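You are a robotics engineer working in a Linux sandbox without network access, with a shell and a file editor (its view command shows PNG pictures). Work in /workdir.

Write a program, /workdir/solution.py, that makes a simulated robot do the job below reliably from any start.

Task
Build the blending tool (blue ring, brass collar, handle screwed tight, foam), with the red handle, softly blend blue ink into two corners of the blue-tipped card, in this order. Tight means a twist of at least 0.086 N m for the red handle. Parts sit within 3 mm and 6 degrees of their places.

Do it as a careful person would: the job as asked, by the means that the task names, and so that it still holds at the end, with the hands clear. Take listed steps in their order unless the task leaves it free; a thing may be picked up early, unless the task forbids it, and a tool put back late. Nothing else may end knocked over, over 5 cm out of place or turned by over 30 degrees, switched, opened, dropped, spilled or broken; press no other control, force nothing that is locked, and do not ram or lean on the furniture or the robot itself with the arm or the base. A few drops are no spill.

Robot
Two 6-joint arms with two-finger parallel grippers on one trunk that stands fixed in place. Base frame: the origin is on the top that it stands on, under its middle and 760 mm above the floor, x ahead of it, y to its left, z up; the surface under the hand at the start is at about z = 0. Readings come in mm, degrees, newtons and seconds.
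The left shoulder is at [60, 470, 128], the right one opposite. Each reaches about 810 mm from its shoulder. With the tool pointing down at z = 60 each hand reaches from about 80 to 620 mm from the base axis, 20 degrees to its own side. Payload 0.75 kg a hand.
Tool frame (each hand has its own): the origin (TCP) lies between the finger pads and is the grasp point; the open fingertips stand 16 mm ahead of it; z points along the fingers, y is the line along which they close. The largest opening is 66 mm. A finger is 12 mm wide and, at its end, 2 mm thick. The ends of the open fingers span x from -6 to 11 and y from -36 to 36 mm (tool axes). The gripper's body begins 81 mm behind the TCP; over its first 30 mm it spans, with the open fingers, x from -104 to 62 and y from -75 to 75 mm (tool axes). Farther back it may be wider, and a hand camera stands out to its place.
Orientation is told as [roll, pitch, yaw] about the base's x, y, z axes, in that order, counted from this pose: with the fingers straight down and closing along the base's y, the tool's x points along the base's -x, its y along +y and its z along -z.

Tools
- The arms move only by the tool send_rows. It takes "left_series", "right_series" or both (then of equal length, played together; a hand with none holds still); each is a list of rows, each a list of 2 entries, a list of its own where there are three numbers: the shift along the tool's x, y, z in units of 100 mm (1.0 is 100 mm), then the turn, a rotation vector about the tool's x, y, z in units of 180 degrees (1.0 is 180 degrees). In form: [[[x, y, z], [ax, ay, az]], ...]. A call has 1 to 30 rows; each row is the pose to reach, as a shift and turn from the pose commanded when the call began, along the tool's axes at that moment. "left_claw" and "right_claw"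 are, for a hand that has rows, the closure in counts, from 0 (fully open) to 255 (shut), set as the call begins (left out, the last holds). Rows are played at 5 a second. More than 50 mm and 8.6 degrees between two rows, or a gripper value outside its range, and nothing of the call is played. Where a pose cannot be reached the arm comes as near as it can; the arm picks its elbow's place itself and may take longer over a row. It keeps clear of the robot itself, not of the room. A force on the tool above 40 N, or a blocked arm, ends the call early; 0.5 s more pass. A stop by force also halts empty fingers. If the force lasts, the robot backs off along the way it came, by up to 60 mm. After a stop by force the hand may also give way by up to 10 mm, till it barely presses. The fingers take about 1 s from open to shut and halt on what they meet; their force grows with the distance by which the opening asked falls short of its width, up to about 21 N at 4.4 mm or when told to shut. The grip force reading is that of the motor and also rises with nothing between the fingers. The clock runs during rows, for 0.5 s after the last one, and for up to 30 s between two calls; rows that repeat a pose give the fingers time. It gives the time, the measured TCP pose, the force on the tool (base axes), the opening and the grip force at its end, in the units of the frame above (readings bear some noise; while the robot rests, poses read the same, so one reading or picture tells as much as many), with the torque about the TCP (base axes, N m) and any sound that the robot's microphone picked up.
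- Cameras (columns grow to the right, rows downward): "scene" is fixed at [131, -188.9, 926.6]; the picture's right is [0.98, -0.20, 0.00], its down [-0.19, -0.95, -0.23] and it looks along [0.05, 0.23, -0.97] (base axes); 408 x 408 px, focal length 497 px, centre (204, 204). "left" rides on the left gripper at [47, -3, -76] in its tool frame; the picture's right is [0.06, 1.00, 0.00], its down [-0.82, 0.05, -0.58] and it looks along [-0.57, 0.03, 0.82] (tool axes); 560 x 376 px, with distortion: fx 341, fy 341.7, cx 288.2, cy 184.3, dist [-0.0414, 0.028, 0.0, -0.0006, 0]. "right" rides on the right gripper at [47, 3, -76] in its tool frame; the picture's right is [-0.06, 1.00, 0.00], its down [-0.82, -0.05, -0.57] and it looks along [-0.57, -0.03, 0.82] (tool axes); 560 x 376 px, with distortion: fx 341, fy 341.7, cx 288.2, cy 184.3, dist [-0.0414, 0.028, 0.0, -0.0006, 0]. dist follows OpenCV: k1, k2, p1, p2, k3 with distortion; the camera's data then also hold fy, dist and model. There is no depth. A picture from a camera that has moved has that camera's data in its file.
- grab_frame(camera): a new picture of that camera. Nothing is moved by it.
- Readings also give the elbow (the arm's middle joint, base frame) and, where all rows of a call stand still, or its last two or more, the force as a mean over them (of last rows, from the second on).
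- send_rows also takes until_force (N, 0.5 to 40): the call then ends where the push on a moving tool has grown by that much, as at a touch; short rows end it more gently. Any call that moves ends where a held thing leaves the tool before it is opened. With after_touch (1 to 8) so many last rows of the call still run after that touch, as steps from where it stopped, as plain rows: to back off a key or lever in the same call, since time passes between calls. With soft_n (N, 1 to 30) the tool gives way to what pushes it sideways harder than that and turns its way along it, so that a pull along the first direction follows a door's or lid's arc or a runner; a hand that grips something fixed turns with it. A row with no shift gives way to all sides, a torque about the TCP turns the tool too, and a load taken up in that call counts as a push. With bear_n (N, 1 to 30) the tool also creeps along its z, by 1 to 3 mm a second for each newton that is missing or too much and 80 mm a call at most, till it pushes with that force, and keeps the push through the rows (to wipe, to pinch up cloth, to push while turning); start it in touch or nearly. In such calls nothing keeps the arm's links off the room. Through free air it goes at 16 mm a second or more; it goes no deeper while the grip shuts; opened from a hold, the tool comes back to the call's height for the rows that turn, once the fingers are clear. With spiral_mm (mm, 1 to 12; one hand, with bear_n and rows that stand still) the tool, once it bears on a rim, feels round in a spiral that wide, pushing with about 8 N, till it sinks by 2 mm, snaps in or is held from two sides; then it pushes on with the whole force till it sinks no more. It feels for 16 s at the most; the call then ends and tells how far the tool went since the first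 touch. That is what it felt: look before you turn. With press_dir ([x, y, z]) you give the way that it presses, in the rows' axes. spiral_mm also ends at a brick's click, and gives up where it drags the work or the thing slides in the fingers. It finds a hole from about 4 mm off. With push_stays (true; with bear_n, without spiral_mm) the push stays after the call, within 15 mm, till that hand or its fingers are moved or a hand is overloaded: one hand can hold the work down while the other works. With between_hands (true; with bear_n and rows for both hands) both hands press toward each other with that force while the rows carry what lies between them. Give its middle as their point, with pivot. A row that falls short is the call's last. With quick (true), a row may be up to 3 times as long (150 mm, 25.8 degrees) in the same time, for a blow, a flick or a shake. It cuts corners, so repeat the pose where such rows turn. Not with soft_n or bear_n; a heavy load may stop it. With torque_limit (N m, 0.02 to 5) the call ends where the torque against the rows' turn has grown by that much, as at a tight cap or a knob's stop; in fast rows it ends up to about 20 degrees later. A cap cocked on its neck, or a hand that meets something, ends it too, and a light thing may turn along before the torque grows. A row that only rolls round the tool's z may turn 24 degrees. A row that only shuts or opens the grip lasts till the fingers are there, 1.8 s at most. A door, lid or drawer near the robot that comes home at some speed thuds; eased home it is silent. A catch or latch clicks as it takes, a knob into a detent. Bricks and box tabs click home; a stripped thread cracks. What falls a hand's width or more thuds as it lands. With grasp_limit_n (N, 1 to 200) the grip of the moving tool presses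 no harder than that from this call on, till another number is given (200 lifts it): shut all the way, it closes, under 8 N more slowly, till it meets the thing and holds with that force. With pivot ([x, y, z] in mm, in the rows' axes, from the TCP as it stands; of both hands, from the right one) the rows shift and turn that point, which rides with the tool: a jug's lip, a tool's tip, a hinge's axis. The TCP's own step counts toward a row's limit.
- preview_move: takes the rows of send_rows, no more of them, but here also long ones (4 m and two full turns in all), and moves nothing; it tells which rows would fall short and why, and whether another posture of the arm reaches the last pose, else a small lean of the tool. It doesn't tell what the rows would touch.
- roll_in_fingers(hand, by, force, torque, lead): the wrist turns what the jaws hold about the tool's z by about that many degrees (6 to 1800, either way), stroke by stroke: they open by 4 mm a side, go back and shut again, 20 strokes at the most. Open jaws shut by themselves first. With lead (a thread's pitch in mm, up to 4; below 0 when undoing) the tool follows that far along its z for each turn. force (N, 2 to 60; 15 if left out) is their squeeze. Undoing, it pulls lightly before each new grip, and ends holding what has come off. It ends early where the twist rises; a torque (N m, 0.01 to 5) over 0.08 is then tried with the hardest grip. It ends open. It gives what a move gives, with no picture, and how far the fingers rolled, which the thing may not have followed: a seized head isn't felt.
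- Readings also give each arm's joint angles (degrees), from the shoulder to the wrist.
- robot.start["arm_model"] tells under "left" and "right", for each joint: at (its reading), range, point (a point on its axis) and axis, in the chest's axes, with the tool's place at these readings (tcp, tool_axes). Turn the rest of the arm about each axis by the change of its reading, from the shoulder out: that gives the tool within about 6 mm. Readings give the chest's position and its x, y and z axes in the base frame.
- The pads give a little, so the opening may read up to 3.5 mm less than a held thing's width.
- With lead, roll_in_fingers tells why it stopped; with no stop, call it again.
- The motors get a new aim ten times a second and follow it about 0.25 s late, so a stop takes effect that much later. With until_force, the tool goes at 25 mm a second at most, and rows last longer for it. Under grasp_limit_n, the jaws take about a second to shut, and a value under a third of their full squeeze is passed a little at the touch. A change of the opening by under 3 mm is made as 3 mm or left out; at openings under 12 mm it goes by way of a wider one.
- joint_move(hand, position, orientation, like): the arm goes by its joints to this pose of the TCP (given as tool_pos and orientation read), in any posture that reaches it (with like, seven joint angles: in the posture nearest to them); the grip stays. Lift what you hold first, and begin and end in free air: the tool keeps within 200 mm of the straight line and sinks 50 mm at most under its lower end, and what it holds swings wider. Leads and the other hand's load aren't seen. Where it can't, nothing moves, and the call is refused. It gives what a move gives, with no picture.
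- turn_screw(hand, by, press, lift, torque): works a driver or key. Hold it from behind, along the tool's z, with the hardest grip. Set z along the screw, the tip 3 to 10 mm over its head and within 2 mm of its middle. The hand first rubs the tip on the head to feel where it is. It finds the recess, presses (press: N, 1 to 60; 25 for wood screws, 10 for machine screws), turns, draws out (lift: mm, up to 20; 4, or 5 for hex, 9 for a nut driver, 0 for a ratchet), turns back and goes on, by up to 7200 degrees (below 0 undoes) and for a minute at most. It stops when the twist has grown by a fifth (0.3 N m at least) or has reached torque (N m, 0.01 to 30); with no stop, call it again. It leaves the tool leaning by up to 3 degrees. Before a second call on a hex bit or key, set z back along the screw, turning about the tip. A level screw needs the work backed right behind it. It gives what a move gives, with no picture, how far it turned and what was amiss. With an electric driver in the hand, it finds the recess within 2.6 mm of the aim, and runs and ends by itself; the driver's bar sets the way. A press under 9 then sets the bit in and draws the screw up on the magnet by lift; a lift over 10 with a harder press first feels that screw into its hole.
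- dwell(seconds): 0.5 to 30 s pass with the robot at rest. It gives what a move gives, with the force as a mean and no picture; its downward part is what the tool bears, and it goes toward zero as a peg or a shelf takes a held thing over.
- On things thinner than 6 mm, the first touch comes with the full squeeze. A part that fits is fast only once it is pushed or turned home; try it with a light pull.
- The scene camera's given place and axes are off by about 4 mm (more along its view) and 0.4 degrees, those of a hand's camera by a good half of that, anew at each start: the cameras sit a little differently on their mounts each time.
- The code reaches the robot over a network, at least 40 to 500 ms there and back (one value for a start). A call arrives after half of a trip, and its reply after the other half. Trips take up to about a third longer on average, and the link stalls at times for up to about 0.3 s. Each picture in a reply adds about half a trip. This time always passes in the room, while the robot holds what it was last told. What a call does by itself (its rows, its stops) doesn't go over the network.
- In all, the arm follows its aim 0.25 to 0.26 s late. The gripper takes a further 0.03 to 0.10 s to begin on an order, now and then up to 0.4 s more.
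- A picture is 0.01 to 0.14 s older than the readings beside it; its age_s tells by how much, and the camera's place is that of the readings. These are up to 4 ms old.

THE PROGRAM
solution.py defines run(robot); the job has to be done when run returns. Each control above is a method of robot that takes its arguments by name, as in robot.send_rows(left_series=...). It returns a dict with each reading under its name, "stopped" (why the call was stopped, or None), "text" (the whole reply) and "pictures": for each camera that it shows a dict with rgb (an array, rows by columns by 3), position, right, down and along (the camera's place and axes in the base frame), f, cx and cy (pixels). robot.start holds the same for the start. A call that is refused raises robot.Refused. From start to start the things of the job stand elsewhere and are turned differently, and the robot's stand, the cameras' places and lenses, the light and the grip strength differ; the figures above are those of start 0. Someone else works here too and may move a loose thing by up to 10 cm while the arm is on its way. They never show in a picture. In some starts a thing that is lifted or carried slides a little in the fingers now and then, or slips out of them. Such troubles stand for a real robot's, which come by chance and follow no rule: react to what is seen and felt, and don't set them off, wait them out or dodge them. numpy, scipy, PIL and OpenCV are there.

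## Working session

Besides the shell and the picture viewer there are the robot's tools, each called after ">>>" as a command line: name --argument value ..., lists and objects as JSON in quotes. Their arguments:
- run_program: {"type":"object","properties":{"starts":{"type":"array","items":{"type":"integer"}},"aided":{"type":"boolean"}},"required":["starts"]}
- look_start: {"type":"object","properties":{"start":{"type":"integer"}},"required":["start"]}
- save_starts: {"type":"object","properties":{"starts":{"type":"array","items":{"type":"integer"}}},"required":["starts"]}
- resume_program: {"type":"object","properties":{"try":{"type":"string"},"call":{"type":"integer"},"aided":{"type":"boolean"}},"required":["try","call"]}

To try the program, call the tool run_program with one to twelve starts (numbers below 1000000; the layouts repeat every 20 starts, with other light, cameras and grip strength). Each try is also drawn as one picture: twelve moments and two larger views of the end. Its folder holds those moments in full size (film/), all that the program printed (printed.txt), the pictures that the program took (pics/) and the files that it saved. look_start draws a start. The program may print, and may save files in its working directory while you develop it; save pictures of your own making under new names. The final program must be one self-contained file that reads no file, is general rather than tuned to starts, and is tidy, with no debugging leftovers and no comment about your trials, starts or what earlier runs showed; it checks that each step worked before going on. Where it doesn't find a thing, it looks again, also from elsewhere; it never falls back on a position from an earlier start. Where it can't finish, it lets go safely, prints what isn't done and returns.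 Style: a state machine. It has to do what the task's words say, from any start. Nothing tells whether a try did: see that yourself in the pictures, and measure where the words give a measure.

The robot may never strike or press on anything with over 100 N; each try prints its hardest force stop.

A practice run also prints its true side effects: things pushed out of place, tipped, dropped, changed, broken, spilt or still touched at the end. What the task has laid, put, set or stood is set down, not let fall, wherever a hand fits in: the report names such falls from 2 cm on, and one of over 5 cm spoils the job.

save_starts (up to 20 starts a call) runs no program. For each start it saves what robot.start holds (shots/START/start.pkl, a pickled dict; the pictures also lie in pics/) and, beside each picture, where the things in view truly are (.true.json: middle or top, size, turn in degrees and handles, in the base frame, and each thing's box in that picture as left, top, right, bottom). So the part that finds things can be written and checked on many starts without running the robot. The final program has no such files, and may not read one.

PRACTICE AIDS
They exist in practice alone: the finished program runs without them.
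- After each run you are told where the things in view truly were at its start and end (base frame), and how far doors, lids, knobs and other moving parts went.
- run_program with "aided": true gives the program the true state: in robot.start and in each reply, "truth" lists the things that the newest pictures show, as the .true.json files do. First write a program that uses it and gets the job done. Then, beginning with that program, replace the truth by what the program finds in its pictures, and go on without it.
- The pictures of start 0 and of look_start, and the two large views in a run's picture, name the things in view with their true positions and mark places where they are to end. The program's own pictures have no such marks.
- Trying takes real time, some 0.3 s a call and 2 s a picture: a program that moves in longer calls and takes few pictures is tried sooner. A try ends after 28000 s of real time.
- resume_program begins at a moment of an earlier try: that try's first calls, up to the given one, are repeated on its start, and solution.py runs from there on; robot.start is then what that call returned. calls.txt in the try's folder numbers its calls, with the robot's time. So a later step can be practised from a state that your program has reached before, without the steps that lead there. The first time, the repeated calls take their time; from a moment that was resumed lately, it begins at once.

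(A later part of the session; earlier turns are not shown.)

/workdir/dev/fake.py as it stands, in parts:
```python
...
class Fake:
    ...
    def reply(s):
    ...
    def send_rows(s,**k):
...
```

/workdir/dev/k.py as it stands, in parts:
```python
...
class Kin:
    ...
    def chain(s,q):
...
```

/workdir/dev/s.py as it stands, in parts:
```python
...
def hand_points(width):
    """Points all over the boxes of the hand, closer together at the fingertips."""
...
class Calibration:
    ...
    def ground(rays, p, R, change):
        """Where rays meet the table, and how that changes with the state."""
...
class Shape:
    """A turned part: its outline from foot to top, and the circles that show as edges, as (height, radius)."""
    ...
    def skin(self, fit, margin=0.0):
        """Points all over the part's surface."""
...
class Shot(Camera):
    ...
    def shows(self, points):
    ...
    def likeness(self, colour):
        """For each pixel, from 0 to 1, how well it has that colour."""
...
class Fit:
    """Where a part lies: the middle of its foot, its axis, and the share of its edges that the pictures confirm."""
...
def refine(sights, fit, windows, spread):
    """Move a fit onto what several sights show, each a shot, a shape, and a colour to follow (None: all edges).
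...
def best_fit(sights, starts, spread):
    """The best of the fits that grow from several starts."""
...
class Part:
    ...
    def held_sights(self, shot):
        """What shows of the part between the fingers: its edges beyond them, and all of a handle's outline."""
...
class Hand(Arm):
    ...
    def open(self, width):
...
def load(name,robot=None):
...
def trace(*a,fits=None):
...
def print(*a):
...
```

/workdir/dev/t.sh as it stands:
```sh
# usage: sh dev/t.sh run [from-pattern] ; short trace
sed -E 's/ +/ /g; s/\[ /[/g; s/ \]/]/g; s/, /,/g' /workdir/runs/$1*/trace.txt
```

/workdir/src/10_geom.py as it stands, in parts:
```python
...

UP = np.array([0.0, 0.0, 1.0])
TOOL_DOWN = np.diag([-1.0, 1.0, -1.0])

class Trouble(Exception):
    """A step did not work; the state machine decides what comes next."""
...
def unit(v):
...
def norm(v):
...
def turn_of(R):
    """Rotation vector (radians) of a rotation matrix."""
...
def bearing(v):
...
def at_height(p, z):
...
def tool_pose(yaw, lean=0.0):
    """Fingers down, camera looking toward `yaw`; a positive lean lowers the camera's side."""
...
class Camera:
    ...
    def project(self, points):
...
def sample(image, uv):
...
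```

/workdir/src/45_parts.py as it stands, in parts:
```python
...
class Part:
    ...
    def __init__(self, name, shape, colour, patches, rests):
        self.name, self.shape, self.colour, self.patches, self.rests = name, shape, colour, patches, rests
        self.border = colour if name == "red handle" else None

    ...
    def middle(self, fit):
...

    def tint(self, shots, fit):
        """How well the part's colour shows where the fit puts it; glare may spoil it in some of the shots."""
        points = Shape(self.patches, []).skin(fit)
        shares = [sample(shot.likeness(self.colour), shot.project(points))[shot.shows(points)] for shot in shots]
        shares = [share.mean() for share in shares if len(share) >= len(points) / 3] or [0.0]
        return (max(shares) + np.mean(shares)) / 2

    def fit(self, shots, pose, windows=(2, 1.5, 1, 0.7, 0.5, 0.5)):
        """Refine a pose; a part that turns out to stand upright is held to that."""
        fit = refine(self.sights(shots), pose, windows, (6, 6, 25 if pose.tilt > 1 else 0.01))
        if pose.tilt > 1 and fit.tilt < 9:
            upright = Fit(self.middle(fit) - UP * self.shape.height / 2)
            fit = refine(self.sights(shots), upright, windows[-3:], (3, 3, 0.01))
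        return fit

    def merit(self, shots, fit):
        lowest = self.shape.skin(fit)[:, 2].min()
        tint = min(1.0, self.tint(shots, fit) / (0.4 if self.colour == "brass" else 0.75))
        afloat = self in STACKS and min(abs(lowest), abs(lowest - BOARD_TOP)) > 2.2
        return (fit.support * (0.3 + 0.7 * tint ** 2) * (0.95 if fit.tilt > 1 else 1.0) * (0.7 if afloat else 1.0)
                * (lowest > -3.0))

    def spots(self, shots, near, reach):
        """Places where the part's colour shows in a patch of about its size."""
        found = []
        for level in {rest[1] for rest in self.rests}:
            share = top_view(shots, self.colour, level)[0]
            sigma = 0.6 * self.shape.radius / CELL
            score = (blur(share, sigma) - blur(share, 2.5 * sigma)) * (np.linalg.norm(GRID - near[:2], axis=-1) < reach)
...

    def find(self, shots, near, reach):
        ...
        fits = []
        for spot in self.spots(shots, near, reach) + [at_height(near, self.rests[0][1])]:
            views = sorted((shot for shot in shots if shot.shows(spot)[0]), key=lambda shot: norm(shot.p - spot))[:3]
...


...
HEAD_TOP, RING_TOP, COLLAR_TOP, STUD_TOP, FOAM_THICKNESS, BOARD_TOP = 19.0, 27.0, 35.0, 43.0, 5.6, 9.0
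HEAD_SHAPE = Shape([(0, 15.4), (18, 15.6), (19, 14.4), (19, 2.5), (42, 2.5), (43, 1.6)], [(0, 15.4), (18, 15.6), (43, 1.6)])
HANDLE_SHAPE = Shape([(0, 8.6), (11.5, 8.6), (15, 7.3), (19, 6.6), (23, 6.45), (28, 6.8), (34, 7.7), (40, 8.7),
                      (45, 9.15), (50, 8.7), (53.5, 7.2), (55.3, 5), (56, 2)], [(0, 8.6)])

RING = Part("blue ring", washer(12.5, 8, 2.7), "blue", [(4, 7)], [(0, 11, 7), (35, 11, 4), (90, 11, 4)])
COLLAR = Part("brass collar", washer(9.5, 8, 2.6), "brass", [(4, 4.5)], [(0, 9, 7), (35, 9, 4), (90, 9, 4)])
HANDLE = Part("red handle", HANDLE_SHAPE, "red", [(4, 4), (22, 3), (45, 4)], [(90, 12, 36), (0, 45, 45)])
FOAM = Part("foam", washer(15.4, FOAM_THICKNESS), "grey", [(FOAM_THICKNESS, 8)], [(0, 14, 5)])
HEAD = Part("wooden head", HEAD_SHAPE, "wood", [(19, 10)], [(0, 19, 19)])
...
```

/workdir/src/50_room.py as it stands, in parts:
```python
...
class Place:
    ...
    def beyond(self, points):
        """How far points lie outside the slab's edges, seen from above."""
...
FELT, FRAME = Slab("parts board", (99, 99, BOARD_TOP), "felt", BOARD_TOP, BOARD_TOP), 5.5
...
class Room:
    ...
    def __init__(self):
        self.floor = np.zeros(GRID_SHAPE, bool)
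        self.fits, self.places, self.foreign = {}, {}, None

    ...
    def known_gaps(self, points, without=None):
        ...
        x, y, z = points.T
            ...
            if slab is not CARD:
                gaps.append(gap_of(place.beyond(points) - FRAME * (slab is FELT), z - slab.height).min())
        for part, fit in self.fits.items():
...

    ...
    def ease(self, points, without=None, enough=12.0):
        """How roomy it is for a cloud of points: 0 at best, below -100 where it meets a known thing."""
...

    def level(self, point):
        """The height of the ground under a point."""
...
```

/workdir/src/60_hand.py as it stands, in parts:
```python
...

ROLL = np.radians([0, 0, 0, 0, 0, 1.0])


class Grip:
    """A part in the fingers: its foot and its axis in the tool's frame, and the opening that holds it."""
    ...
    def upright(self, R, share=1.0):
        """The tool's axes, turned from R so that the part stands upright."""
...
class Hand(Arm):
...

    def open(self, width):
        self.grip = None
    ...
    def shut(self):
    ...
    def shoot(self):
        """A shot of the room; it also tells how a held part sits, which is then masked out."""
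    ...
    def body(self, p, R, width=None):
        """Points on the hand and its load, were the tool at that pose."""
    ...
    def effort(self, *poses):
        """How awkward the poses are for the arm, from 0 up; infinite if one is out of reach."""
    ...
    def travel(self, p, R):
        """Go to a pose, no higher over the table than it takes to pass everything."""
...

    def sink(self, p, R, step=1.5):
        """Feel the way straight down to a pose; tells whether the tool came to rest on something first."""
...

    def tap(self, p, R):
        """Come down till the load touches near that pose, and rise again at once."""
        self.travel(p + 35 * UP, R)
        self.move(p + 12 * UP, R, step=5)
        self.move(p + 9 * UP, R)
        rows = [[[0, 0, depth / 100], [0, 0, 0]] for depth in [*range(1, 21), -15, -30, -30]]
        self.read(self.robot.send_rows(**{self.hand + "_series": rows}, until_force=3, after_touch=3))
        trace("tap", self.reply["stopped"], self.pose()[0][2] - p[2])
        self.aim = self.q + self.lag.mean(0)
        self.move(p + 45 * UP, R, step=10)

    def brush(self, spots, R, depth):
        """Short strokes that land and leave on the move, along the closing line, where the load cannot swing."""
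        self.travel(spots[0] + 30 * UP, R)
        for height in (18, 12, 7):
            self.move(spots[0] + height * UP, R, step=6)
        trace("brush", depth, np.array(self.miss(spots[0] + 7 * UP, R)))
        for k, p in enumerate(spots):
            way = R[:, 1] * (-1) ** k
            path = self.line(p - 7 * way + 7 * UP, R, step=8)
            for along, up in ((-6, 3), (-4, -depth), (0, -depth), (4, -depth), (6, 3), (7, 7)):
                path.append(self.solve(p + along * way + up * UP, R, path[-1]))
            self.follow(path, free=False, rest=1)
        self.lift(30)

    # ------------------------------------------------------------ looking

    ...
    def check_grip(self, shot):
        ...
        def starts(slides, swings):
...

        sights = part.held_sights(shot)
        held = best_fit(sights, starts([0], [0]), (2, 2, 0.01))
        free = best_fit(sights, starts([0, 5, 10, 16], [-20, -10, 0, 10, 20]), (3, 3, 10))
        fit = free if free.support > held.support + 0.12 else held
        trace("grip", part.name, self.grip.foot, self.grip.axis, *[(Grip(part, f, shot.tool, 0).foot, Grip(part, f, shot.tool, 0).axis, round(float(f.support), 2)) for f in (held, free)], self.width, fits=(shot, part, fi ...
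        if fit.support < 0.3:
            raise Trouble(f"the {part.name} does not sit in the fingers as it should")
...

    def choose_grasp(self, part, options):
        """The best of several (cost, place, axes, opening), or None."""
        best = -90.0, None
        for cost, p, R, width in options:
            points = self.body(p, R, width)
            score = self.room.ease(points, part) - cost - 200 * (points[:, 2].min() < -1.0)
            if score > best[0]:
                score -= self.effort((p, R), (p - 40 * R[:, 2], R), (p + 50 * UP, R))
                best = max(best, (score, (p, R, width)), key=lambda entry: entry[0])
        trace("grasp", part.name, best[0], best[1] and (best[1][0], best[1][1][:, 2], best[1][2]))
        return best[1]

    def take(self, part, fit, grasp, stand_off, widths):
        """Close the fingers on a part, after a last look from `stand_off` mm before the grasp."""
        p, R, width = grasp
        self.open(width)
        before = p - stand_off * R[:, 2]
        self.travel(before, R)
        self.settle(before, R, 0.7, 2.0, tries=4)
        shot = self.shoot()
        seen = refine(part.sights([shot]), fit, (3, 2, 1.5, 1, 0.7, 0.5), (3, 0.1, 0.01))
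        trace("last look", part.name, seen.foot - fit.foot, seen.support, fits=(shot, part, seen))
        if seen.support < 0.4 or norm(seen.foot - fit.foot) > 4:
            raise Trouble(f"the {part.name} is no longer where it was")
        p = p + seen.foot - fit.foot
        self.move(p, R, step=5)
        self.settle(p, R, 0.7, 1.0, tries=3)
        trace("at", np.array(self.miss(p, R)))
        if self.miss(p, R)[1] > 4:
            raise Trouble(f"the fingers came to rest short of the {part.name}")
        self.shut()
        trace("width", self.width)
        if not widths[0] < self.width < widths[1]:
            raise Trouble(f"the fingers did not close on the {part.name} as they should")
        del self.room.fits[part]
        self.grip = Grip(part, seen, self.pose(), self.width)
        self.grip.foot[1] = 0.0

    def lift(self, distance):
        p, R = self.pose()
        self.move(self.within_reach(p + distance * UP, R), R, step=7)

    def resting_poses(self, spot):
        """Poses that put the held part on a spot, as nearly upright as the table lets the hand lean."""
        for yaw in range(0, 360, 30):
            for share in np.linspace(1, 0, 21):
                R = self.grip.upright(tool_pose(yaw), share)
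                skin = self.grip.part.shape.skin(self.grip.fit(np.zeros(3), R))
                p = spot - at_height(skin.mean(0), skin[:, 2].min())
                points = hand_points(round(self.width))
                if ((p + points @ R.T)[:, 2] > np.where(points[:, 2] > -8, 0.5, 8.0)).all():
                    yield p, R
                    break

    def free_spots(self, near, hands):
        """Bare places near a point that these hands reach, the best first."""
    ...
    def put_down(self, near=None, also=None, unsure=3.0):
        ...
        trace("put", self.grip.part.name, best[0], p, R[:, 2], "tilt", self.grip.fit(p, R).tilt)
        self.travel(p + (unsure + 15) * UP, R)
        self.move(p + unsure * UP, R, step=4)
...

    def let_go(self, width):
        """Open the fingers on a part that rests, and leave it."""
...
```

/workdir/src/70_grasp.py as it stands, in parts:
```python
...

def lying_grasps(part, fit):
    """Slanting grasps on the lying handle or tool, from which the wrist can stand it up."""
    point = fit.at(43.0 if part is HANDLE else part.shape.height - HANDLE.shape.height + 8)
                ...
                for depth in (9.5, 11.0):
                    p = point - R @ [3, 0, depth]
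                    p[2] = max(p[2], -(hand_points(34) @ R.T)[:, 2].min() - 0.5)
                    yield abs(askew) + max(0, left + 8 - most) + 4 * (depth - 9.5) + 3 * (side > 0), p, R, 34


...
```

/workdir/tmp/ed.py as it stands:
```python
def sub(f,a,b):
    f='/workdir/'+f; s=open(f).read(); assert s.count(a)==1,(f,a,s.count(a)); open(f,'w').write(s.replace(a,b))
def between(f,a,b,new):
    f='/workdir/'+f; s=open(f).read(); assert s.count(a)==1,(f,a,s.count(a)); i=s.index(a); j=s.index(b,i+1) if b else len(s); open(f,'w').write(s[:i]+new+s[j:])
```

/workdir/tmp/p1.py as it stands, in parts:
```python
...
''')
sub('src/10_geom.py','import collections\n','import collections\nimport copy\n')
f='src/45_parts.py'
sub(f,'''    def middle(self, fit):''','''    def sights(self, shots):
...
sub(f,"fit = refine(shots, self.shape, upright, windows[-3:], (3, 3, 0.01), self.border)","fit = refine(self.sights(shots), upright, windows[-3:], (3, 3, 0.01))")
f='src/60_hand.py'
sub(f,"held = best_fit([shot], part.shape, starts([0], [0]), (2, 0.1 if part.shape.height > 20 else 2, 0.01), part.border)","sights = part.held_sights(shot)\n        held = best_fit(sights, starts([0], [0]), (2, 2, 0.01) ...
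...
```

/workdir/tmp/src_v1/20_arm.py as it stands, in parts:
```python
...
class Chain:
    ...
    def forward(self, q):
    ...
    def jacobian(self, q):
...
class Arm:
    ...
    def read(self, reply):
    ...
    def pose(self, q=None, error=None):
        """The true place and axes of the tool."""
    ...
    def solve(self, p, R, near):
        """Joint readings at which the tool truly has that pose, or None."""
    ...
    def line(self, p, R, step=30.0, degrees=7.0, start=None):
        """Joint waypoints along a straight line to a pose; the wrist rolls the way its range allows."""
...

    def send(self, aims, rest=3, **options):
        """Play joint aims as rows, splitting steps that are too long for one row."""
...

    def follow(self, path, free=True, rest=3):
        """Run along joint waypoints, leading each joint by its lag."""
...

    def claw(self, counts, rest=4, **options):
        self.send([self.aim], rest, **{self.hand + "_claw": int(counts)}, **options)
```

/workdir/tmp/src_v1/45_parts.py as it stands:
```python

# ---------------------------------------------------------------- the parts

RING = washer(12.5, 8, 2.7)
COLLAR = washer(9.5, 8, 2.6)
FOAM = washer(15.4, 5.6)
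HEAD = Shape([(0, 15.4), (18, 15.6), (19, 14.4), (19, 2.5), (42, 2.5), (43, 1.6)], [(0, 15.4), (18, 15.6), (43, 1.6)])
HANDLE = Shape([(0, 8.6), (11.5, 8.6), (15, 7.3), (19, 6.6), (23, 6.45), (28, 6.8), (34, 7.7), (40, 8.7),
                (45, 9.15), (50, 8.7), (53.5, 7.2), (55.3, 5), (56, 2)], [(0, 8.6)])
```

```bash
cd /workdir && sh dev/t.sh 043_start41 | grep -n 'brush\|tint\|tap\|watch\|corners\|!!' | tail -48 | cut -c1-150; cat dev/e26.py
```

```text
448:tint 3 0.40 [0.32,0.4] 0
452:watch blue-tipped card [279.82 76.24 0.5] 173.59 0.98 #273
453:tint 0 0.00 [0.0,-0.0] 0
454:brush 3.90 [3.37 1.48 0.55]
458:watch blue-tipped card [290.26 82.9 0.5] 170.89 1.00 #276
459:!! Trouble with blending two corners: the tool has slid in the fingers
473:watch blue-tipped card [290.34 82.69 0.5] 170.88 1.00 #282
474:tint 0 0.02 [0.02,-0.0] 1
475:brush 4.50 [3. 0.38 0.87]
479:watch blue-tipped card [278.53 80.38 0.5] 169.39 0.93 #285
480:tint 0 0.04 [0.04,0.04] 2
484:watch open ink pad [198.2 297.6 5.] 90.89 1.00 #288
485:tap None 44.93
489:watch blue-tipped card [278.41 80.6 0.5] 169.38 1.00 #291
490:tint 0 0.05 [0.05,0.03] 0
491:brush 4.50 [4.05 1.92 0.81]
495:watch blue-tipped card [289.68 85.02 0.5] 168.16 1.00 #294
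496:tint 0 0.16 [0.1,0.16] 1
497:brush 3.80 [2.97 0.07 0.56]
501:watch blue-tipped card [297.81 87.52 0.5] 168.08 1.00 #297
502:tint 0 0.15 [0.13,0.15] 2
506:watch open ink pad [198.07 298.06 5.] 90.98 1.00 #300
507:tap None 45.77
511:watch blue-tipped card [297.6 87.4 0.5] 168.06 0.98 #303
512:tint 0 0.14 [nan,0.14] 0
513:brush 3.80 [5.14 1.8 0.66]
517:watch blue-tipped card [299.2 94.94 0.5] 170.02 0.56 #306
518:tint 0 nan [nan,nan] 1
519:!! Trouble with blending two corners: the card's corner is not to be seen
533:watch blue-tipped card [299.17 94.77 0.5] 169.80 0.40 #312
540:watch blue-tipped card [313.92 92.15 0.5] 169.90 1.00 #318
541:tint 0 0.20 [nan,0.2] 1
542:brush 3.80 [1.53 -0.42 0.5]
546:watch blue-tipped card [327.48 99.15 0.5] 168.47 1.00 #321
547:tint 0 0.21 [0.2,0.21] 2
551:watch open ink pad [197.77 298.06 5.] 91.10 1.00 #324
552:tap None 47.09
556:watch blue-tipped card [327.51 99.06 0.5] 168.35 1.00 #327
557:tint 0 0.21 [0.21,0.2] 0
558:brush 3.80 [2.48 1.55 0.49]
562:watch blue-tipped card [331.38 102.33 0.5] 168.24 1.00 #330
563:!! Trouble with blending two corners: the tool has slid in the fingers
572:!! Trouble with passing the tool to the left hand: the fingers came to rest short of the tool with the foam
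584:watch blue-tipped card [331.33 102.04 0.5] 168.12 0.94 #338
585:tint 0 0.22 [0.22,0.19] 1
586:brush 4.50 [2.95 -1.28 0.37]
590:watch blue-tipped card [333.71 103.13 0.5] 168.22 0.79 #341
591:tint 0 0.23 [0.23,0.2] 2

def tq(a): return np.round(a.reply[a.hand+'_ft_force'],1)
def card(robot): return robot.T['white card with a blue corner']['own_corners']
def resync(L): L.aim=L.q+L.lag.mean(0); L.aim[1:3]=L.q[1:3]+L.lag[0,1:3]
def zrow(z): return [[0,0,z/100],[0,0,0]]
def tap(robot,L,p,Q,F=3):
    L.move(p+[0,0,35],Q,step=12); L.move(p+[0,0,12],Q,step=5); L.send([L.aim+shift(L,[0,0,-2])],1)
    L.read(robot.send_rows(left_series=[zrow(k) for k in range(1,21)]+[zrow(-15),zrow(-30),zrow(-30)],until_force=F,after_touch=3)); resync(L)
    L.move(p+[0,0,45],Q,step=10)

def probe(L,p,Q,step=1.5):
    L.move(p+[0,0,25],Q); L.move(p+[0,0,5],Q,step=6); out=[]; z=L.pose()[0][2]; stuck=0
    for k in range(14):
        L.send([L.aim+shift(L,[0,0,-step])],1); now=L.pose()[0][2]; out.append((now-p[2],tq(L)[2]))
        stuck=stuck+1 if z-now<.45*step else 0; z=now
        if stuck==2: break
    print(np.array(out).T); L.move(at_height(p,z+12),Q,step=4); return out[-2][0]+p[2]
def spot(k):
    u,v=(k*0.7548777+.5)%1,(k*0.5698403+.5)%1
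    d=-5+33*u**1.3; return d,(2*v-1)*(5+.7*max(d,0))
def brush(L,spots,Q,d):
    q=L.q; path=[]; last=L.pose()[0]
    for k,p in enumerate(spots):
        u=Q[:,1]*(-1)**k; a=p-7*u+[0,0,7]; n=max(2,math.ceil(norm(a-last)/12))
        for x in [last+(a-last)*j/n for j in range(1,n+1)]+[p+s*u+z*UP for s,z in((-6,3),(-4,-d),(0,-d),(4,-d),(6,3),(7,7))]:
            q=L.solve(x,Q,q); path.append(q)
        last=x
        if k%2: L.follow(path,free=False,rest=1); path=[]; q=L.q
def main(robot):
    L,R,cal,loc=restore(robot,'030_start0/ck_atpad'); Q0=tool_pose(0)
    pad=np.array([267+4,321+8,15.])-Q0@loc
    for i,taps,d in((3,2,1.5),(0,1,3)):
        C=np.array(card(robot)); Q=tool_pose(bearing(C[i]-L.shoulder)); o=np.array([4,8,.5])-Q@loc
        L.move(at_height(C[i]+o,110),Q,step=15); z=probe(L,C[i]+o,Q); L.move(at_height(C[i]+o,110),Q,step=15); print(card(robot))
        for j in range(taps): L.move(pad+[0,0,50],Q0,step=15); tap(robot,L,pad,Q0)
        for k in range(4):
            C=np.array(card(robot)); c=at_height(C[i]+o,z); inw=unit(unit(C[i-1]-C[i])+unit(C[(i+1)%4]-C[i]))
            S=[c+a*inw+b*np.cross(UP,inw) for a,b in map(spot,range(6*k,6*k+6))]
            L.move(S[0]+[0,0,50],Q,step=15); L.move(S[0]+[0,0,15],Q,step=10); brush(L,S,Q,d)
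            side=np.sign(inw@Q[:,1]); L.move(at_height(c+20*inw-55*side*Q[:,1],130),Q,step=15); shoot(L); print(np.array(card(robot))[:,:2].ravel(),robot.T['wooden head']['tilt'])
    L.move([330,330,120],Q0,step=15); R.claw(0); R.move([290,90,130],tool_pose(90,10)); shoot(R)
```

```bash
cd /workdir && cat > tmp/m4.py <<'E'
import pickle,numpy as np,glob,itertools
np.set_printoptions(precision=2,suppress=True,linewidth=200)
d=np.degrees
S=[]
for f in sorted(glob.glob('runs/04[2-5]*/moves.pkl')):
    M=pickle.load(open(f,'rb'))
    for h in('left','right'):
        rows=[]
        for m in M:
            if m['hand']!=h or m['by'][0]!='follow' or m['rest']!=3 or len(m['aims'])<1: continue
            a=m['aims']; last=a[-1]-(a[-2] if len(a)>1 else m['q0']); dq=m['q']-m['q0']
            lag=d(a[-1]-m['q']); mid=d(m['lag'].mean(0)); 
            way=np.where(np.abs(last)>3e-4,np.sign(last),0)*(np.abs(dq)>.002)
            rows.append((lag,way,-m['J'][2]/450,m['pose'][0][2],m['by'][1]))
        if len(rows)>15: S.append((f[5:16]+h[0],rows))
for j in (1,2):
  for name,rows in S:
    X=np.array([[1,w[j],g[j],w[j]*g[j]] for l,w,g,z,b in rows if w[j]]); y=np.array([l[j] for l,w,g,z,b in rows if w[j]])
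    w=np.ones(len(y))
    for _ in range(5):
        c=np.linalg.lstsq(X*w[:,None],y*w,rcond=None)[0]; w=1/np.sqrt(1+((y-X@c)/.15)**2)
    c0=np.linalg.lstsq(X[:,:2]*w[:,None],y*w,rcond=None)[0]
    print(j,name,len(y),c,'med err %.2f const %.2f'%(np.median(abs(y-X@c)),np.median(abs(y-X[:,:2]@c0))),'p90 %.2f %.2f'%(np.percentile(abs(y-X@c),90),np.percentile(abs(y-X[:,:2]@c0),90)))
  for a,b in((.4,.1),(.6,.1),(.6,.4),(.8,.2),(.8,.6),(.3,.2)):
    E=[]
    for name,rows in S:
        T=np.array([-1,1])*[.8,.35][j-1]
        for n,(l,w,g,z,by) in enumerate(rows):
            if w[j]:
                k=int(w[j]>0); e=l[j]-T[k]; c=np.clip(e,-.57,.57); T[k]+=a*c; T[1-k]+=b*c
                if n>12 and z<120 and k: E.append(e)
    print('  ',a,b,'med %.2f p90 %.2f'%(np.median(np.abs(E)),np.percentile(np.abs(E),90)),len(E))
E
python tmp/m4.py
```

```text
1 043_start40r 112 [ 1.24 -0.02 -1.88  1.07] med err 0.13 const 0.17 p90 0.40 0.50
1 043_start42l 421 [-1.27  0.28 -0.73  0.98] med err 0.49 const 0.48 p90 1.40 1.39
1 043_start42r 132 [ 0.2   0.27 -1.27  0.85] med err 0.11 const 0.14 p90 0.29 0.40
   0.4 0.1 med 0.15 p90 0.41 245
   0.6 0.1 med 0.14 p90 0.44 245
   0.6 0.4 med 0.15 p90 0.41 245
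   0.8 0.2 med 0.16 p90 0.44 245
   0.8 0.6 med 0.14 p90 0.46 245
   0.3 0.2 med 0.17 p90 0.40 245
2 043_start40r 111 [ 0.78  0.66 -1.22 -0.44] med err 0.16 const 0.17 p90 0.46 0.48
2 043_start42l 424 [ 3.13 -0.34  3.4   0.91] med err 2.99 const 3.07 p90 4.94 4.85
2 043_start42r 131 [ 0.91  0.34 -1.4   0.12] med err 0.11 const 0.13 p90 0.32 0.37
   0.4 0.1 med 0.19 p90 0.82 248
   0.6 0.1 med 0.18 p90 0.67 248
   0.6 0.4 med 0.16 p90 0.55 248
   0.8 0.2 med 0.17 p90 0.59 248
   0.8 0.6 med 0.15 p90 0.54 248
   0.3 0.2 med 0.17 p90 0.78 248
```

```bash
cd /workdir && cat > tmp/p2.py <<'E'
import sys; sys.path.insert(0,'tmp')
from ed import *
sub('src/10_geom.py','UP = np.array([0.0, 0.0, 1.0])\n','UP, TCP = np.array([0.0, 0.0, 1.0]), np.zeros(3)\n')
f='src/20_arm.py'
between(f,'    def send(self','    def follow(','''    def play(self, rows, aim, **options):
        self.read(self.robot.send_rows(**{self.hand + "_series": rows}, **options))
        self.aim = aim.copy()
        if self.reply["stopped"]:
            self.aim = self.q + self.lag.mean(0)
            raise Trouble(f"the {self.hand} hand was stopped: {self.reply['stopped']}")

    def send(self, aims, rest=2, **options):
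        """Play joint aims as rows, splitting steps that are too long for one row."""
        fine, last = [], self.aim
        for aim in aims:
            (p0, R0), (p1, R1) = self.chain.forward(last), self.chain.forward(aim)
            swing = max(norm(turn_of(R0.T @ R1)), abs(aim[5] - last[5]) - np.abs(aim - last)[:5].sum())
            n = math.ceil(max(norm(p1 - p0) / 46, math.degrees(swing) / 8.2, 1))
            fine += [last + (aim - last) * k / n for k in range(1, n + 1)]
            last = aim
        fine += [last] * rest
        for first in range(0, len(fine), 20):
            p0, R0 = self.chain.forward(self.aim)
            poses = [self.chain.forward(aim) for aim in fine[first:first + 20]]
            rows = [[(R0.T @ (p - p0) / 100).tolist(), (turn_of(R0.T @ R) / math.pi).tolist()] for p, R in poses]
            self.play(rows, fine[first:first + 20][-1], **options)

    def roll(self, degrees, pace=22.0):
        """Turn the tool about its own z, by up to `pace` degrees a row."""
        while abs(degrees) > 0.01:
            part = float(np.clip(degrees, -176, 176))
            n = math.ceil(abs(part) / pace)
            rows = [[[0, 0, 0], [0, 0, part * k / n / 180]] for k in range(1, n + 1)]
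            self.play(rows, self.aim + np.eye(6)[5] * math.radians(part))
            degrees -= part

''')
between(f,'    def follow(','    def claw(','''    def follow(self, path, free=True, rest=2):
        """Run along joint waypoints, leading each joint by its lag."""
        aims, last, lead, way = [], self.q, self.aim - self.q, np.zeros(6)
        for q in path:
            step = q - last
            way = np.where(np.abs(step) > 3e-4, np.sign(step), way)
            lead = np.where(way > 0, self.lag[1], np.where(way < 0, self.lag[0], lead))
            aims.append(q + lead)
            last = q
        before = self.q
        self.send(aims, rest)
        if free:
            self.learn_lag(way, self.q - before)

    def learn_lag(self, way, moved):
        seen = self.aim - self.q
        for j in np.nonzero((way != 0) & (np.abs(moved) > 0.002))[0]:
            k = int(way[j] > 0)
            change = np.clip(seen[j] - self.lag[k, j], -0.01, 0.01)
            self.lag[k, j] += 0.45 * change
            self.lag[1 - k, j] += 0.25 * change

    def move(self, p, R, step=30.0, degrees=7.0):
        self.follow(self.line(np.asarray(p, float), R, step, degrees))

    def locus(self, point):
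        """Where a point of the tool is, and how it moves with each joint."""
        p, R = self.pose()
        J = self.chain.jacobian(self.q + self.error[6:12])
        return p + R @ point, J[:3] + np.cross(J[3:].T, R @ point).T

    def trim(self, goal, point, tolerance, tries, along=None):
        """Nudge the wrist till a point of the tool misses its goal only in one direction; how far off it still is.

        That direction is the one in which the shoulder moves it, unless `along` names another.
        """
        while True:
            now, J = self.locus(point)
            step = np.linalg.solve(np.c_[J[:, 3:5], J[:, 1] if along is None else along], goal - now)[:2]
            miss, tries = norm(J[:, 3:5] @ step), tries - 1
            if miss < tolerance or tries < 0:
                return miss
            self.send([self.aim + np.r_[0, 0, 0, np.clip(0.85 * step, -0.03, 0.03), 0]], 1)

    def hover(self, p, R, point=TCP, above=5.0, tolerance=0.7, tries=2):
        """Come to rest over a pose, at a place from where the shoulder alone can lower the tool's point onto its goal."""
        goal = self.solve(p, R, self.q)
        if goal is None:
            raise Trouble(f"the {self.hand} hand cannot reach {np.round(p)}")
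        rise = np.eye(6)[1] / self.chain.jacobian(goal)[2, 1]
        path = self.line(*self.pose(goal + (above + 6) * rise), step=7)
        self.follow(path + [goal + (above + 3) * rise, goal + above * rise])
        return self.trim(p + R @ point, point, tolerance, tries)

    def lower(self, height, point=TCP, step=4.0, push=4.0, straight=False):
        """Feel the way down, by the shoulder alone or straight, till a point of the tool is at that height.

        Tells whether it came to rest on something first, that is, stayed `push` mm behind its aim.
        """
        behind = 0.0
        while behind < push:
            now, J = self.locus(point)
            if now[2] < height + 0.5:
                return False
            drop = min(step, now[2] - height + 0.3 * behind)
            way = np.linalg.solve(self.chain.jacobian(self.q), np.eye(6)[2]) if straight else np.eye(6)[1] / J[2, 1]
            self.send([self.aim - drop * way], 1)
            behind = max(0.0, behind + drop - now[2] + self.locus(point)[0][2])
        return True

    def press(self, depth):
        """Set the aim that many mm lower."""
        self.send([self.aim - depth * np.linalg.solve(self.chain.jacobian(self.q), np.eye(6)[2])], 1)

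''')
f='src/45_parts.py'
between(f,'    def tint(self','    def merit(','''    def tint(self, shots, fit):
        """How well the part's colour shows where the fit puts it; glare may spoil it in some of the shots."""
        points, shares = Shape(self.patches, []).skin(fit), []
        for shot in shots:
            uv, shown = shot.project(points), shot.shows(points)
            glare = (sample(shot.image, uv)[:, :2].min(1) > 225) * 0.6 * (self.colour == "brass")
            if shown.mean() > 0.33:
                shares.append(np.maximum(sample(shot.likeness(self.colour), uv), glare)[shown].mean())
        return (max(shares) + np.mean(shares)) / 2 if shares else 0.0

    def fit(self, shots, pose, windows=(2, 1.5, 1, 0.7, 0.5, 0.5)):
        """Refine a pose; a part that turns out to stand upright, or to rest on the table or the board, is held to that."""
        sights = self.sights(shots)
        fit = refine(sights, pose, windows, (6, 6, 25 if pose.tilt > 1 else 0.01))
        if pose.tilt > 1 and fit.tilt < 9:
            fit = refine(sights, Fit(self.middle(fit) - UP * self.shape.height / 2), windows[-3:], (3, 3, 0.01))
        if self is HANDLE and fit.tilt > 86:
            level = unit(at_height(fit.axis, 0.01))
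            fit = Fit(self.middle(fit) - level * self.shape.height / 2, level, fit.support)
        lowest = self.shape.skin(fit)[:, 2].min()
        drop = min(lowest, lowest - BOARD_TOP, key=abs)
        if abs(drop) < 3.0:
            fit = refine(sights, Fit(fit.foot - drop * UP, fit.axis), windows[-4:], (3, 0.02, 0.01))
        return fit

''')
between(f,'HANDLE_SHAPE = ','RING = Part','''HANDLE_SHAPE = Shape([(0, 8.5), (5, 8.5), (9, 8.8), (11.5, 8.5), (15, 7.2), (19, 6.5), (23, 6.4), (28, 6.8), (34, 7.75),
                      (40, 8.5), (45, 8.95), (50, 8.55), (53.5, 7.1), (55.3, 5), (56, 2)], [(0, 8.5)])

''')
sub(f,'[(FOAM_THICKNESS, 8)], [(0, 14, 5)])','[(FOAM_THICKNESS, 8)], [(0, 14, 5), (0, 5, 5)])')
sub(f,'''        for spot in self.spots(shots, near, reach) + [at_height(near, self.rests[0][1])]:''','''        for spot in self.spots(shots, near, reach) + [at_height(near, level) for level in self.levels]:''')
sub(f,'''        for level in {rest[1] for rest in self.rests}:''','''        for level in self.levels:''')
sub(f,'''        self.border = colour if''','''        self.levels = sorted({level for _, level, _ in rests})
        self.border = colour if''')
E
python tmp/p2.py; python - <<'E'
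import json,glob
for k in range(20):
    T={}
    for f in glob.glob(f'/workdir/shots/{k}/pics/*.true.json'):
        d=json.load(open(f)); d=d if isinstance(d,list) else d.get('things',d)
        for t in d: T[t['name']]=t
    print(k,*[f"{n[-4:]}{[round(x) for x in T[n]['centre']]}t{T[n]['tilt']}".replace(' ','') for n in('wooden head','blue ring','brass collar','red handle','fresh foam disc') if n in T])
print(list(T))
E
```

```text
0 head[345,-118,22]t0 ring[258,-61,4]t0 llar[419,-17,4]t0 ndle[184,-60,9]t89 disc[260,-131,12]t180
1 head[310,-150,22]t0 ring[353,-251,4]t0 llar[174,-262,4]t0 ndle[259,-299,16]t83 disc[278,-224,12]t180
2 head[182,-94,22]t0 ring[349,-103,4]t0 llar[218,-158,13]t0 ndle[357,-198,9]t89 disc[282,-180,12]t180
3 head[349,-112,22]t0 ring[306,-41,4]t0 llar[227,-127,13]t0 ndle[167,-198,9]t89 disc[206,-47,12]t180
4 head[300,-142,22]t0 ring[216,-159,4]t0 llar[356,-286,4]t0 ndle[184,-278,9]t89 disc[287,-238,12]t180
5 head[239,-52,22]t0 ring[324,-68,4]t0 llar[330,-143,4]t0 ndle[181,-43,9]t89 disc[220,-130,12]t180
6 head[251,-59,22]t0 ring[189,-64,4]t0 llar[300,-62,4]t0 ndle[363,-155,9]t89 disc[278,-124,12]t180
7 head[290,-57,22]t0 ring[343,-40,4]t0 llar[334,-129,4]t0 ndle[214,-54,9]t89 disc[263,-141,12]t180
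8 head[311,-57,22]t0 ring[195,-124,13]t0 llar[344,-134,4]t0 ndle[135,-24,9]t89 disc[274,-133,12]t180
9 head[225,-42,22]t0 ring[352,-75,4]t0 llar[179,-181,4]t0 ndle[284,-51,9]t89 disc[297,-134,12]t180
10 head[346,-194,22]t0 ring[327,-52,4]t0 llar[183,-63,4]t0 ndle[327,-125,14]t78 disc[278,-124,12]t180
11 head[367,-35,22]t0 ring[195,-126,10]t33 llar[267,-160,9]t36 ndle[281,11,9]t89 disc[282,-72,12]t180
12 head[193,-101,22]t0 ring[173,-162,4]t0 llar[349,-220,4]t0 ndle[297,-99,9]t89 disc[278,-174,12]t180
13 head[258,2,22]t0 ring[225,-130,13]t0 llar[305,0,4]t0 ndle[288,-83,9]t89 disc[218,-65,12]t180
14 head[353,-184,22]t0 ring[197,-152,4]t0 llar[288,-151,4]t0 ndle[367,-296,9]t89 disc[278,-224,12]t180
15 head[329,-57,22]t0 ring[170,-150,11]t40 llar[332,-156,4]t0 ndle[349,-200,9]t89 disc[226,-71,12]t180
16 head[176,-42,22]t0 ring[338,-121,4]t0 llar[240,-219,9]t90 ndle[262,-66,9]t89 disc[241,-128,12]t180
17 head[235,-60,22]t0 ring[319,-74,4]t0 llar[294,-215,9]t90 ndle[349,-167,9]t89 disc[258,-135,12]t180
18 head[348,-161,22]t0 ring[272,-164,13]t0 llar[267,-214,4]t0 ndle[178,-138,14]t105 disc[262,-93,12]t180
19 head[328,-64,22]t0 ring[355,-147,4]t0 llar[232,-64,4]t0 ndle[276,-43,9]t89 disc[261,-129,12]t180
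['wooden head', 'blue ring', 'brass collar', 'fresh foam disc', 'red handle', 'white card with a blue corner', 'blending tool for blue ink', 'blue foam pad', 'rubber roller', 'ink roller', 'blending parts board', 'heat tool switch', 'black ink pad lid', 'craft heat tool', 'black ink pad', 'teal ink pad lid']
```

```bash
cd /workdir && cat > tmp/p3.py <<'E'
import sys; sys.path.insert(0,'tmp')
from ed import *
f='src/60_hand.py'
sub(f,'''ROLL = np.radians([0, 0, 0, 0, 0, 1.0])


''','''MOST_PICTURES = 390


''')
between(f,'    def send(self','    def open(','''    def play(self, rows, aim, **options):
        self.parked = False
        super().play(rows, aim, **options)
        if self.grip and self.width < self.grip.width / 2:
            raise Trouble(f"the {self.grip.part.name} has left the {self.hand} hand")

    def snap(self):
        self.room.pictures += 1
        if self.room.pictures > MOST_PICTURES:
            raise Trouble("it has taken too many pictures")
        return super().snap()

''')
between(f,'    def sink(','    # ------------------------------------------------------------ looking','''    def tap(self, p, R):
        """Bring the load down till it touches near that pose, and rise again."""
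        self.move(p + 16 * UP, R, step=8)
        self.move(p + 6 * UP, R, step=4)
        self.lower(p[2] + 0.5, step=6, push=15, straight=True)
        touched = self.lower(p[2] - 7, step=3, push=1.6, straight=True)
        trace("tap", touched, self.pose()[0] - p, (self.chain.forward(self.aim - self.lag[1])[0] - self.chain.forward(self.q)[0])[2])
        self.move(p + 28 * UP, R, step=12)
        return touched

    def brush(self, spots, senses, R, depth):
        """Short strokes that land and leave on the move, along the closing line, where the load cannot swing."""
        self.travel(spots[0] + 30 * UP, R)
        for height in (16, 7):
            self.move(spots[0] + height * UP, R, step=6)
        trace("brush", depth, senses, self.pose()[0] - spots[0] - 7 * UP)
        depth += np.clip(self.pose()[0][2] - spots[0][2] - 7, -2, 2) * 0.55
        for p, sense in zip(spots, senses):
            way = R[:, 1] * sense
            path = self.line(p - 7 * way + 7 * UP, R, step=12)
            for along, up in ((-6, 3), (-4, -depth), (0, -depth), (4, -depth), (6, 3), (7, 7)):
                path.append(self.solve(p + along * way + up * UP, R, path[-1]))
            self.follow(path, free=False, rest=0)
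        self.lift(30)

''')
between(f,'        sights = part.held_sights(shot)','        trace("grip"','''        sights = part.held_sights(shot)
        held = best_fit(sights, starts([0], [0]), (2, 0.3, 0.01))
        slid = best_fit(sights, starts([0, 5, 10, 16], [0]), (3, 3, 0.01))
        free = best_fit(sights, starts([0, 5, 10, 16], [-20, -10, 0, 10, 20]), (3, 3, 10))
        fit = max((held.support + 0.12, held), (slid.support + 0.06, slid), (free.support, free), key=lambda entry: entry[0])[1]
''')
sub(f,'for f in (held, free)]','for f in (held, slid, free)]')
between(f,'    def choose_grasp(','    def lift(','''    def choose_grasp(self, part, options):
        """The best of several (cost, place, axes, opening), or None; each is first raised clear of the ground."""
        best = -90.0, None
        for cost, p, R, width in options:
            points = self.body(p, R, width)
            rise = max(0.0, (self.room.level(points) - points[:, 2]).max() - 0.5)
            score = self.room.ease(points + rise * UP, part) - cost - 4 * rise if rise < 2.5 else -math.inf
            if score > best[0]:
                score -= self.effort((p, R), (p - 40 * R[:, 2], R), (p + 50 * UP, R))
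                best = max(best, (score, (p + rise * UP, R, width)), key=lambda entry: entry[0])
        trace("grasp", part.name, best[0], best[1] and (best[1][0], best[1][1][:, 2], best[1][2]))
        return best[1]

    def take(self, part, fit, grasp, stand_off, widths):
        p, R, width = grasp
        self.open(width)
        self.travel(p - stand_off * R[:, 2], R)
        self.close_on(part, fit, p, R, widths)
        del self.room.fits[part]

    def close_on(self, part, fit, p, R, widths):
        """Take a last look at a part from close by, go to the grasp, and close the fingers."""
        shot = self.shoot()
        seen = refine(part.held_sights(shot), fit, (3, 2, 1.5, 1, 0.7, 0.5), (3, 0.05, 0.01))
        trace("last look", part.name, seen.foot - fit.foot, seen.support, fits=(shot, part, seen))
        if seen.support < 0.35 or norm(seen.foot - fit.foot) > 4.5:
            raise Trouble(f"the {part.name} is no longer where it was")
        p = p + seen.foot - fit.foot
        miss = self.hover(p, R)
        self.lower(p[2], step=5, push=5)
        trace("at", miss, self.pose()[0] - p)
        if self.pose()[0][2] > p[2] + 3:
            raise Trouble(f"the fingers came to rest short of the {part.name}")
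        self.shut()
        trace("width", self.width)
        if not widths[0] < self.width < widths[1]:
            raise Trouble(f"the fingers did not close on the {part.name} as they should")
        self.grip = Grip(part, seen, self.pose(), self.width)
        self.grip.foot[1] -= self.grip.foot[1] + self.grip.axis[1] * self.grip.axis @ -self.grip.foot

''')
between(f,'    def resting_poses(','    def free_spots(','''    def resting_poses(self, spot):
        """Poses that put the held part on a spot: upright if the hand may lean so far, a disc as nearly so as it can."""
        shape, points = self.grip.part.shape, hand_points(round(self.width))
        for yaw in range(0, 360, 30):
            for share in np.linspace(1, 0, 21) if shape.height < 30 else (1.0, 0.95, 0.9, 0.0):
                R = self.grip.upright(tool_pose(yaw), share)
                skin = shape.skin(self.grip.fit(np.zeros(3), R))
                p = spot - at_height(skin.mean(0), skin[:, 2].min())
                if ((p + points @ R.T)[:, 2] > np.where(points[:, 2] > -8, -0.8, 8.0)).all():
                    yield p, R
                    break

''')
between(f,'        self.travel(p + (unsure + 15) * UP, R)','    def let_go(','''        self.travel(p + (unsure + 20) * UP, R)
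        self.move(p + (unsure + 3) * UP, R, step=5)
        self.lower(p[2] + unsure - 1, step=6, push=12, straight=True)
        touched = self.lower(p[2] - 7, step=2.0 if unsure < 10 else 3.0, push=3.5, straight=True)
        trace("sunk", touched, self.pose()[0] - p)
        self.let_go(self.width + 18)

''')
f='src/50_room.py'
sub(f,'self.fits, self.places, self.foreign = {}, {}, None','self.fits, self.places, self.foreign, self.pictures = {}, {}, None, 0')
sub(f,'z - slab.height).min())','z - slab.height + 1).min())')
between(f,'    def level(self, point):',None,'''    def level(self, points):
        """The height of the ground under points."""
        return BOARD_TOP * (self.places[FELT].beyond(points) < FRAME)
''')
f='src/70_grasp.py'
sub(f,'''def lying_grasps(part, fit):
    """Slanting grasps on the lying handle or tool, from which the wrist can stand it up."""''','''def lying_grasps(part, fit):
    """Slanting grasps on the lying handle or tool, from which the wrist can stand it up, and plumb ones to move it."""''')
sub(f,'''                    p = point - R @ [3, 0, depth]
                    p[2] = max(p[2], -(hand_points(34) @ R.T)[:, 2].min() - 0.5)
                    yield abs(askew) + max(0, left + 8 - most) + 4 * (depth - 9.5) + 3 * (side > 0), p, R, 34
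''','''                    cost = abs(askew) + max(0, left + 8 - most) + 4 * (depth - 9.5) + 3 * (side > 0)
                    yield cost, point - R @ [3, 0, depth], R, 34
    for yaw in (0, 180):
        R = tool_pose(bearing(fit.axis) + yaw)
        for height in (0, 2.5, 5):
            for width in (34, 28):
                yield 74 - width + height, point - R @ [3, 0, 8 + height], R, width
''')
E
python tmp/p3.py; grep -n "settle\|sink\|\.miss(\|ROLL" src/*.py
```

```text
src/80_job.py:286:            if attempt == 0 or hand.miss(goal(STUD_TOP + 8), R)[0] > 5:
src/80_job.py:300:            ok = hand.settle(goal(STUD_TOP + 1.5), R, 0.35, 1.0, hand.grip.foot)
src/80_job.py:301:            trace("over", ok, np.array(hand.miss(goal(STUD_TOP + 1.5), R, hand.grip.foot)))
src/80_job.py:302:            hand.sink(goal(STUD_TOP - 7), R)
src/80_job.py:304:            trace("height", height, np.array(hand.miss(goal(height), R, hand.grip.foot)))
src/80_job.py:308:                    hand.sink(goal(seat - 2), R, 2.0)
src/80_job.py:370:                hand.settle(p, R, 0.6, 1.5, tries=3)
src/80_job.py:376:            hand.send([hand.aim + ROLL * stroke], 1)
src/80_job.py:402:        right.send([right.aim - ROLL * 75])
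src/80_job.py:416:        right.send([right.aim - ROLL * 2], 1)
src/80_job.py:429:            self.right.send([self.right.aim + ROLL * 5], 0)
src/80_job.py:453:            left.settle(place, R, 0.7, 0.8, tries=5)
src/80_job.py:455:        trace("head held", np.array(left.miss(p, R)), left.width)
src/80_job.py:481:        hand.settle(goal(3), R, 0.5, 1.5, hand.grip.foot)
src/80_job.py:482:        touched = hand.sink(goal(-8), R)
src/80_job.py:483:        trace("foam touch", touched, np.array(hand.miss(goal(0), R, hand.grip.foot)))
```

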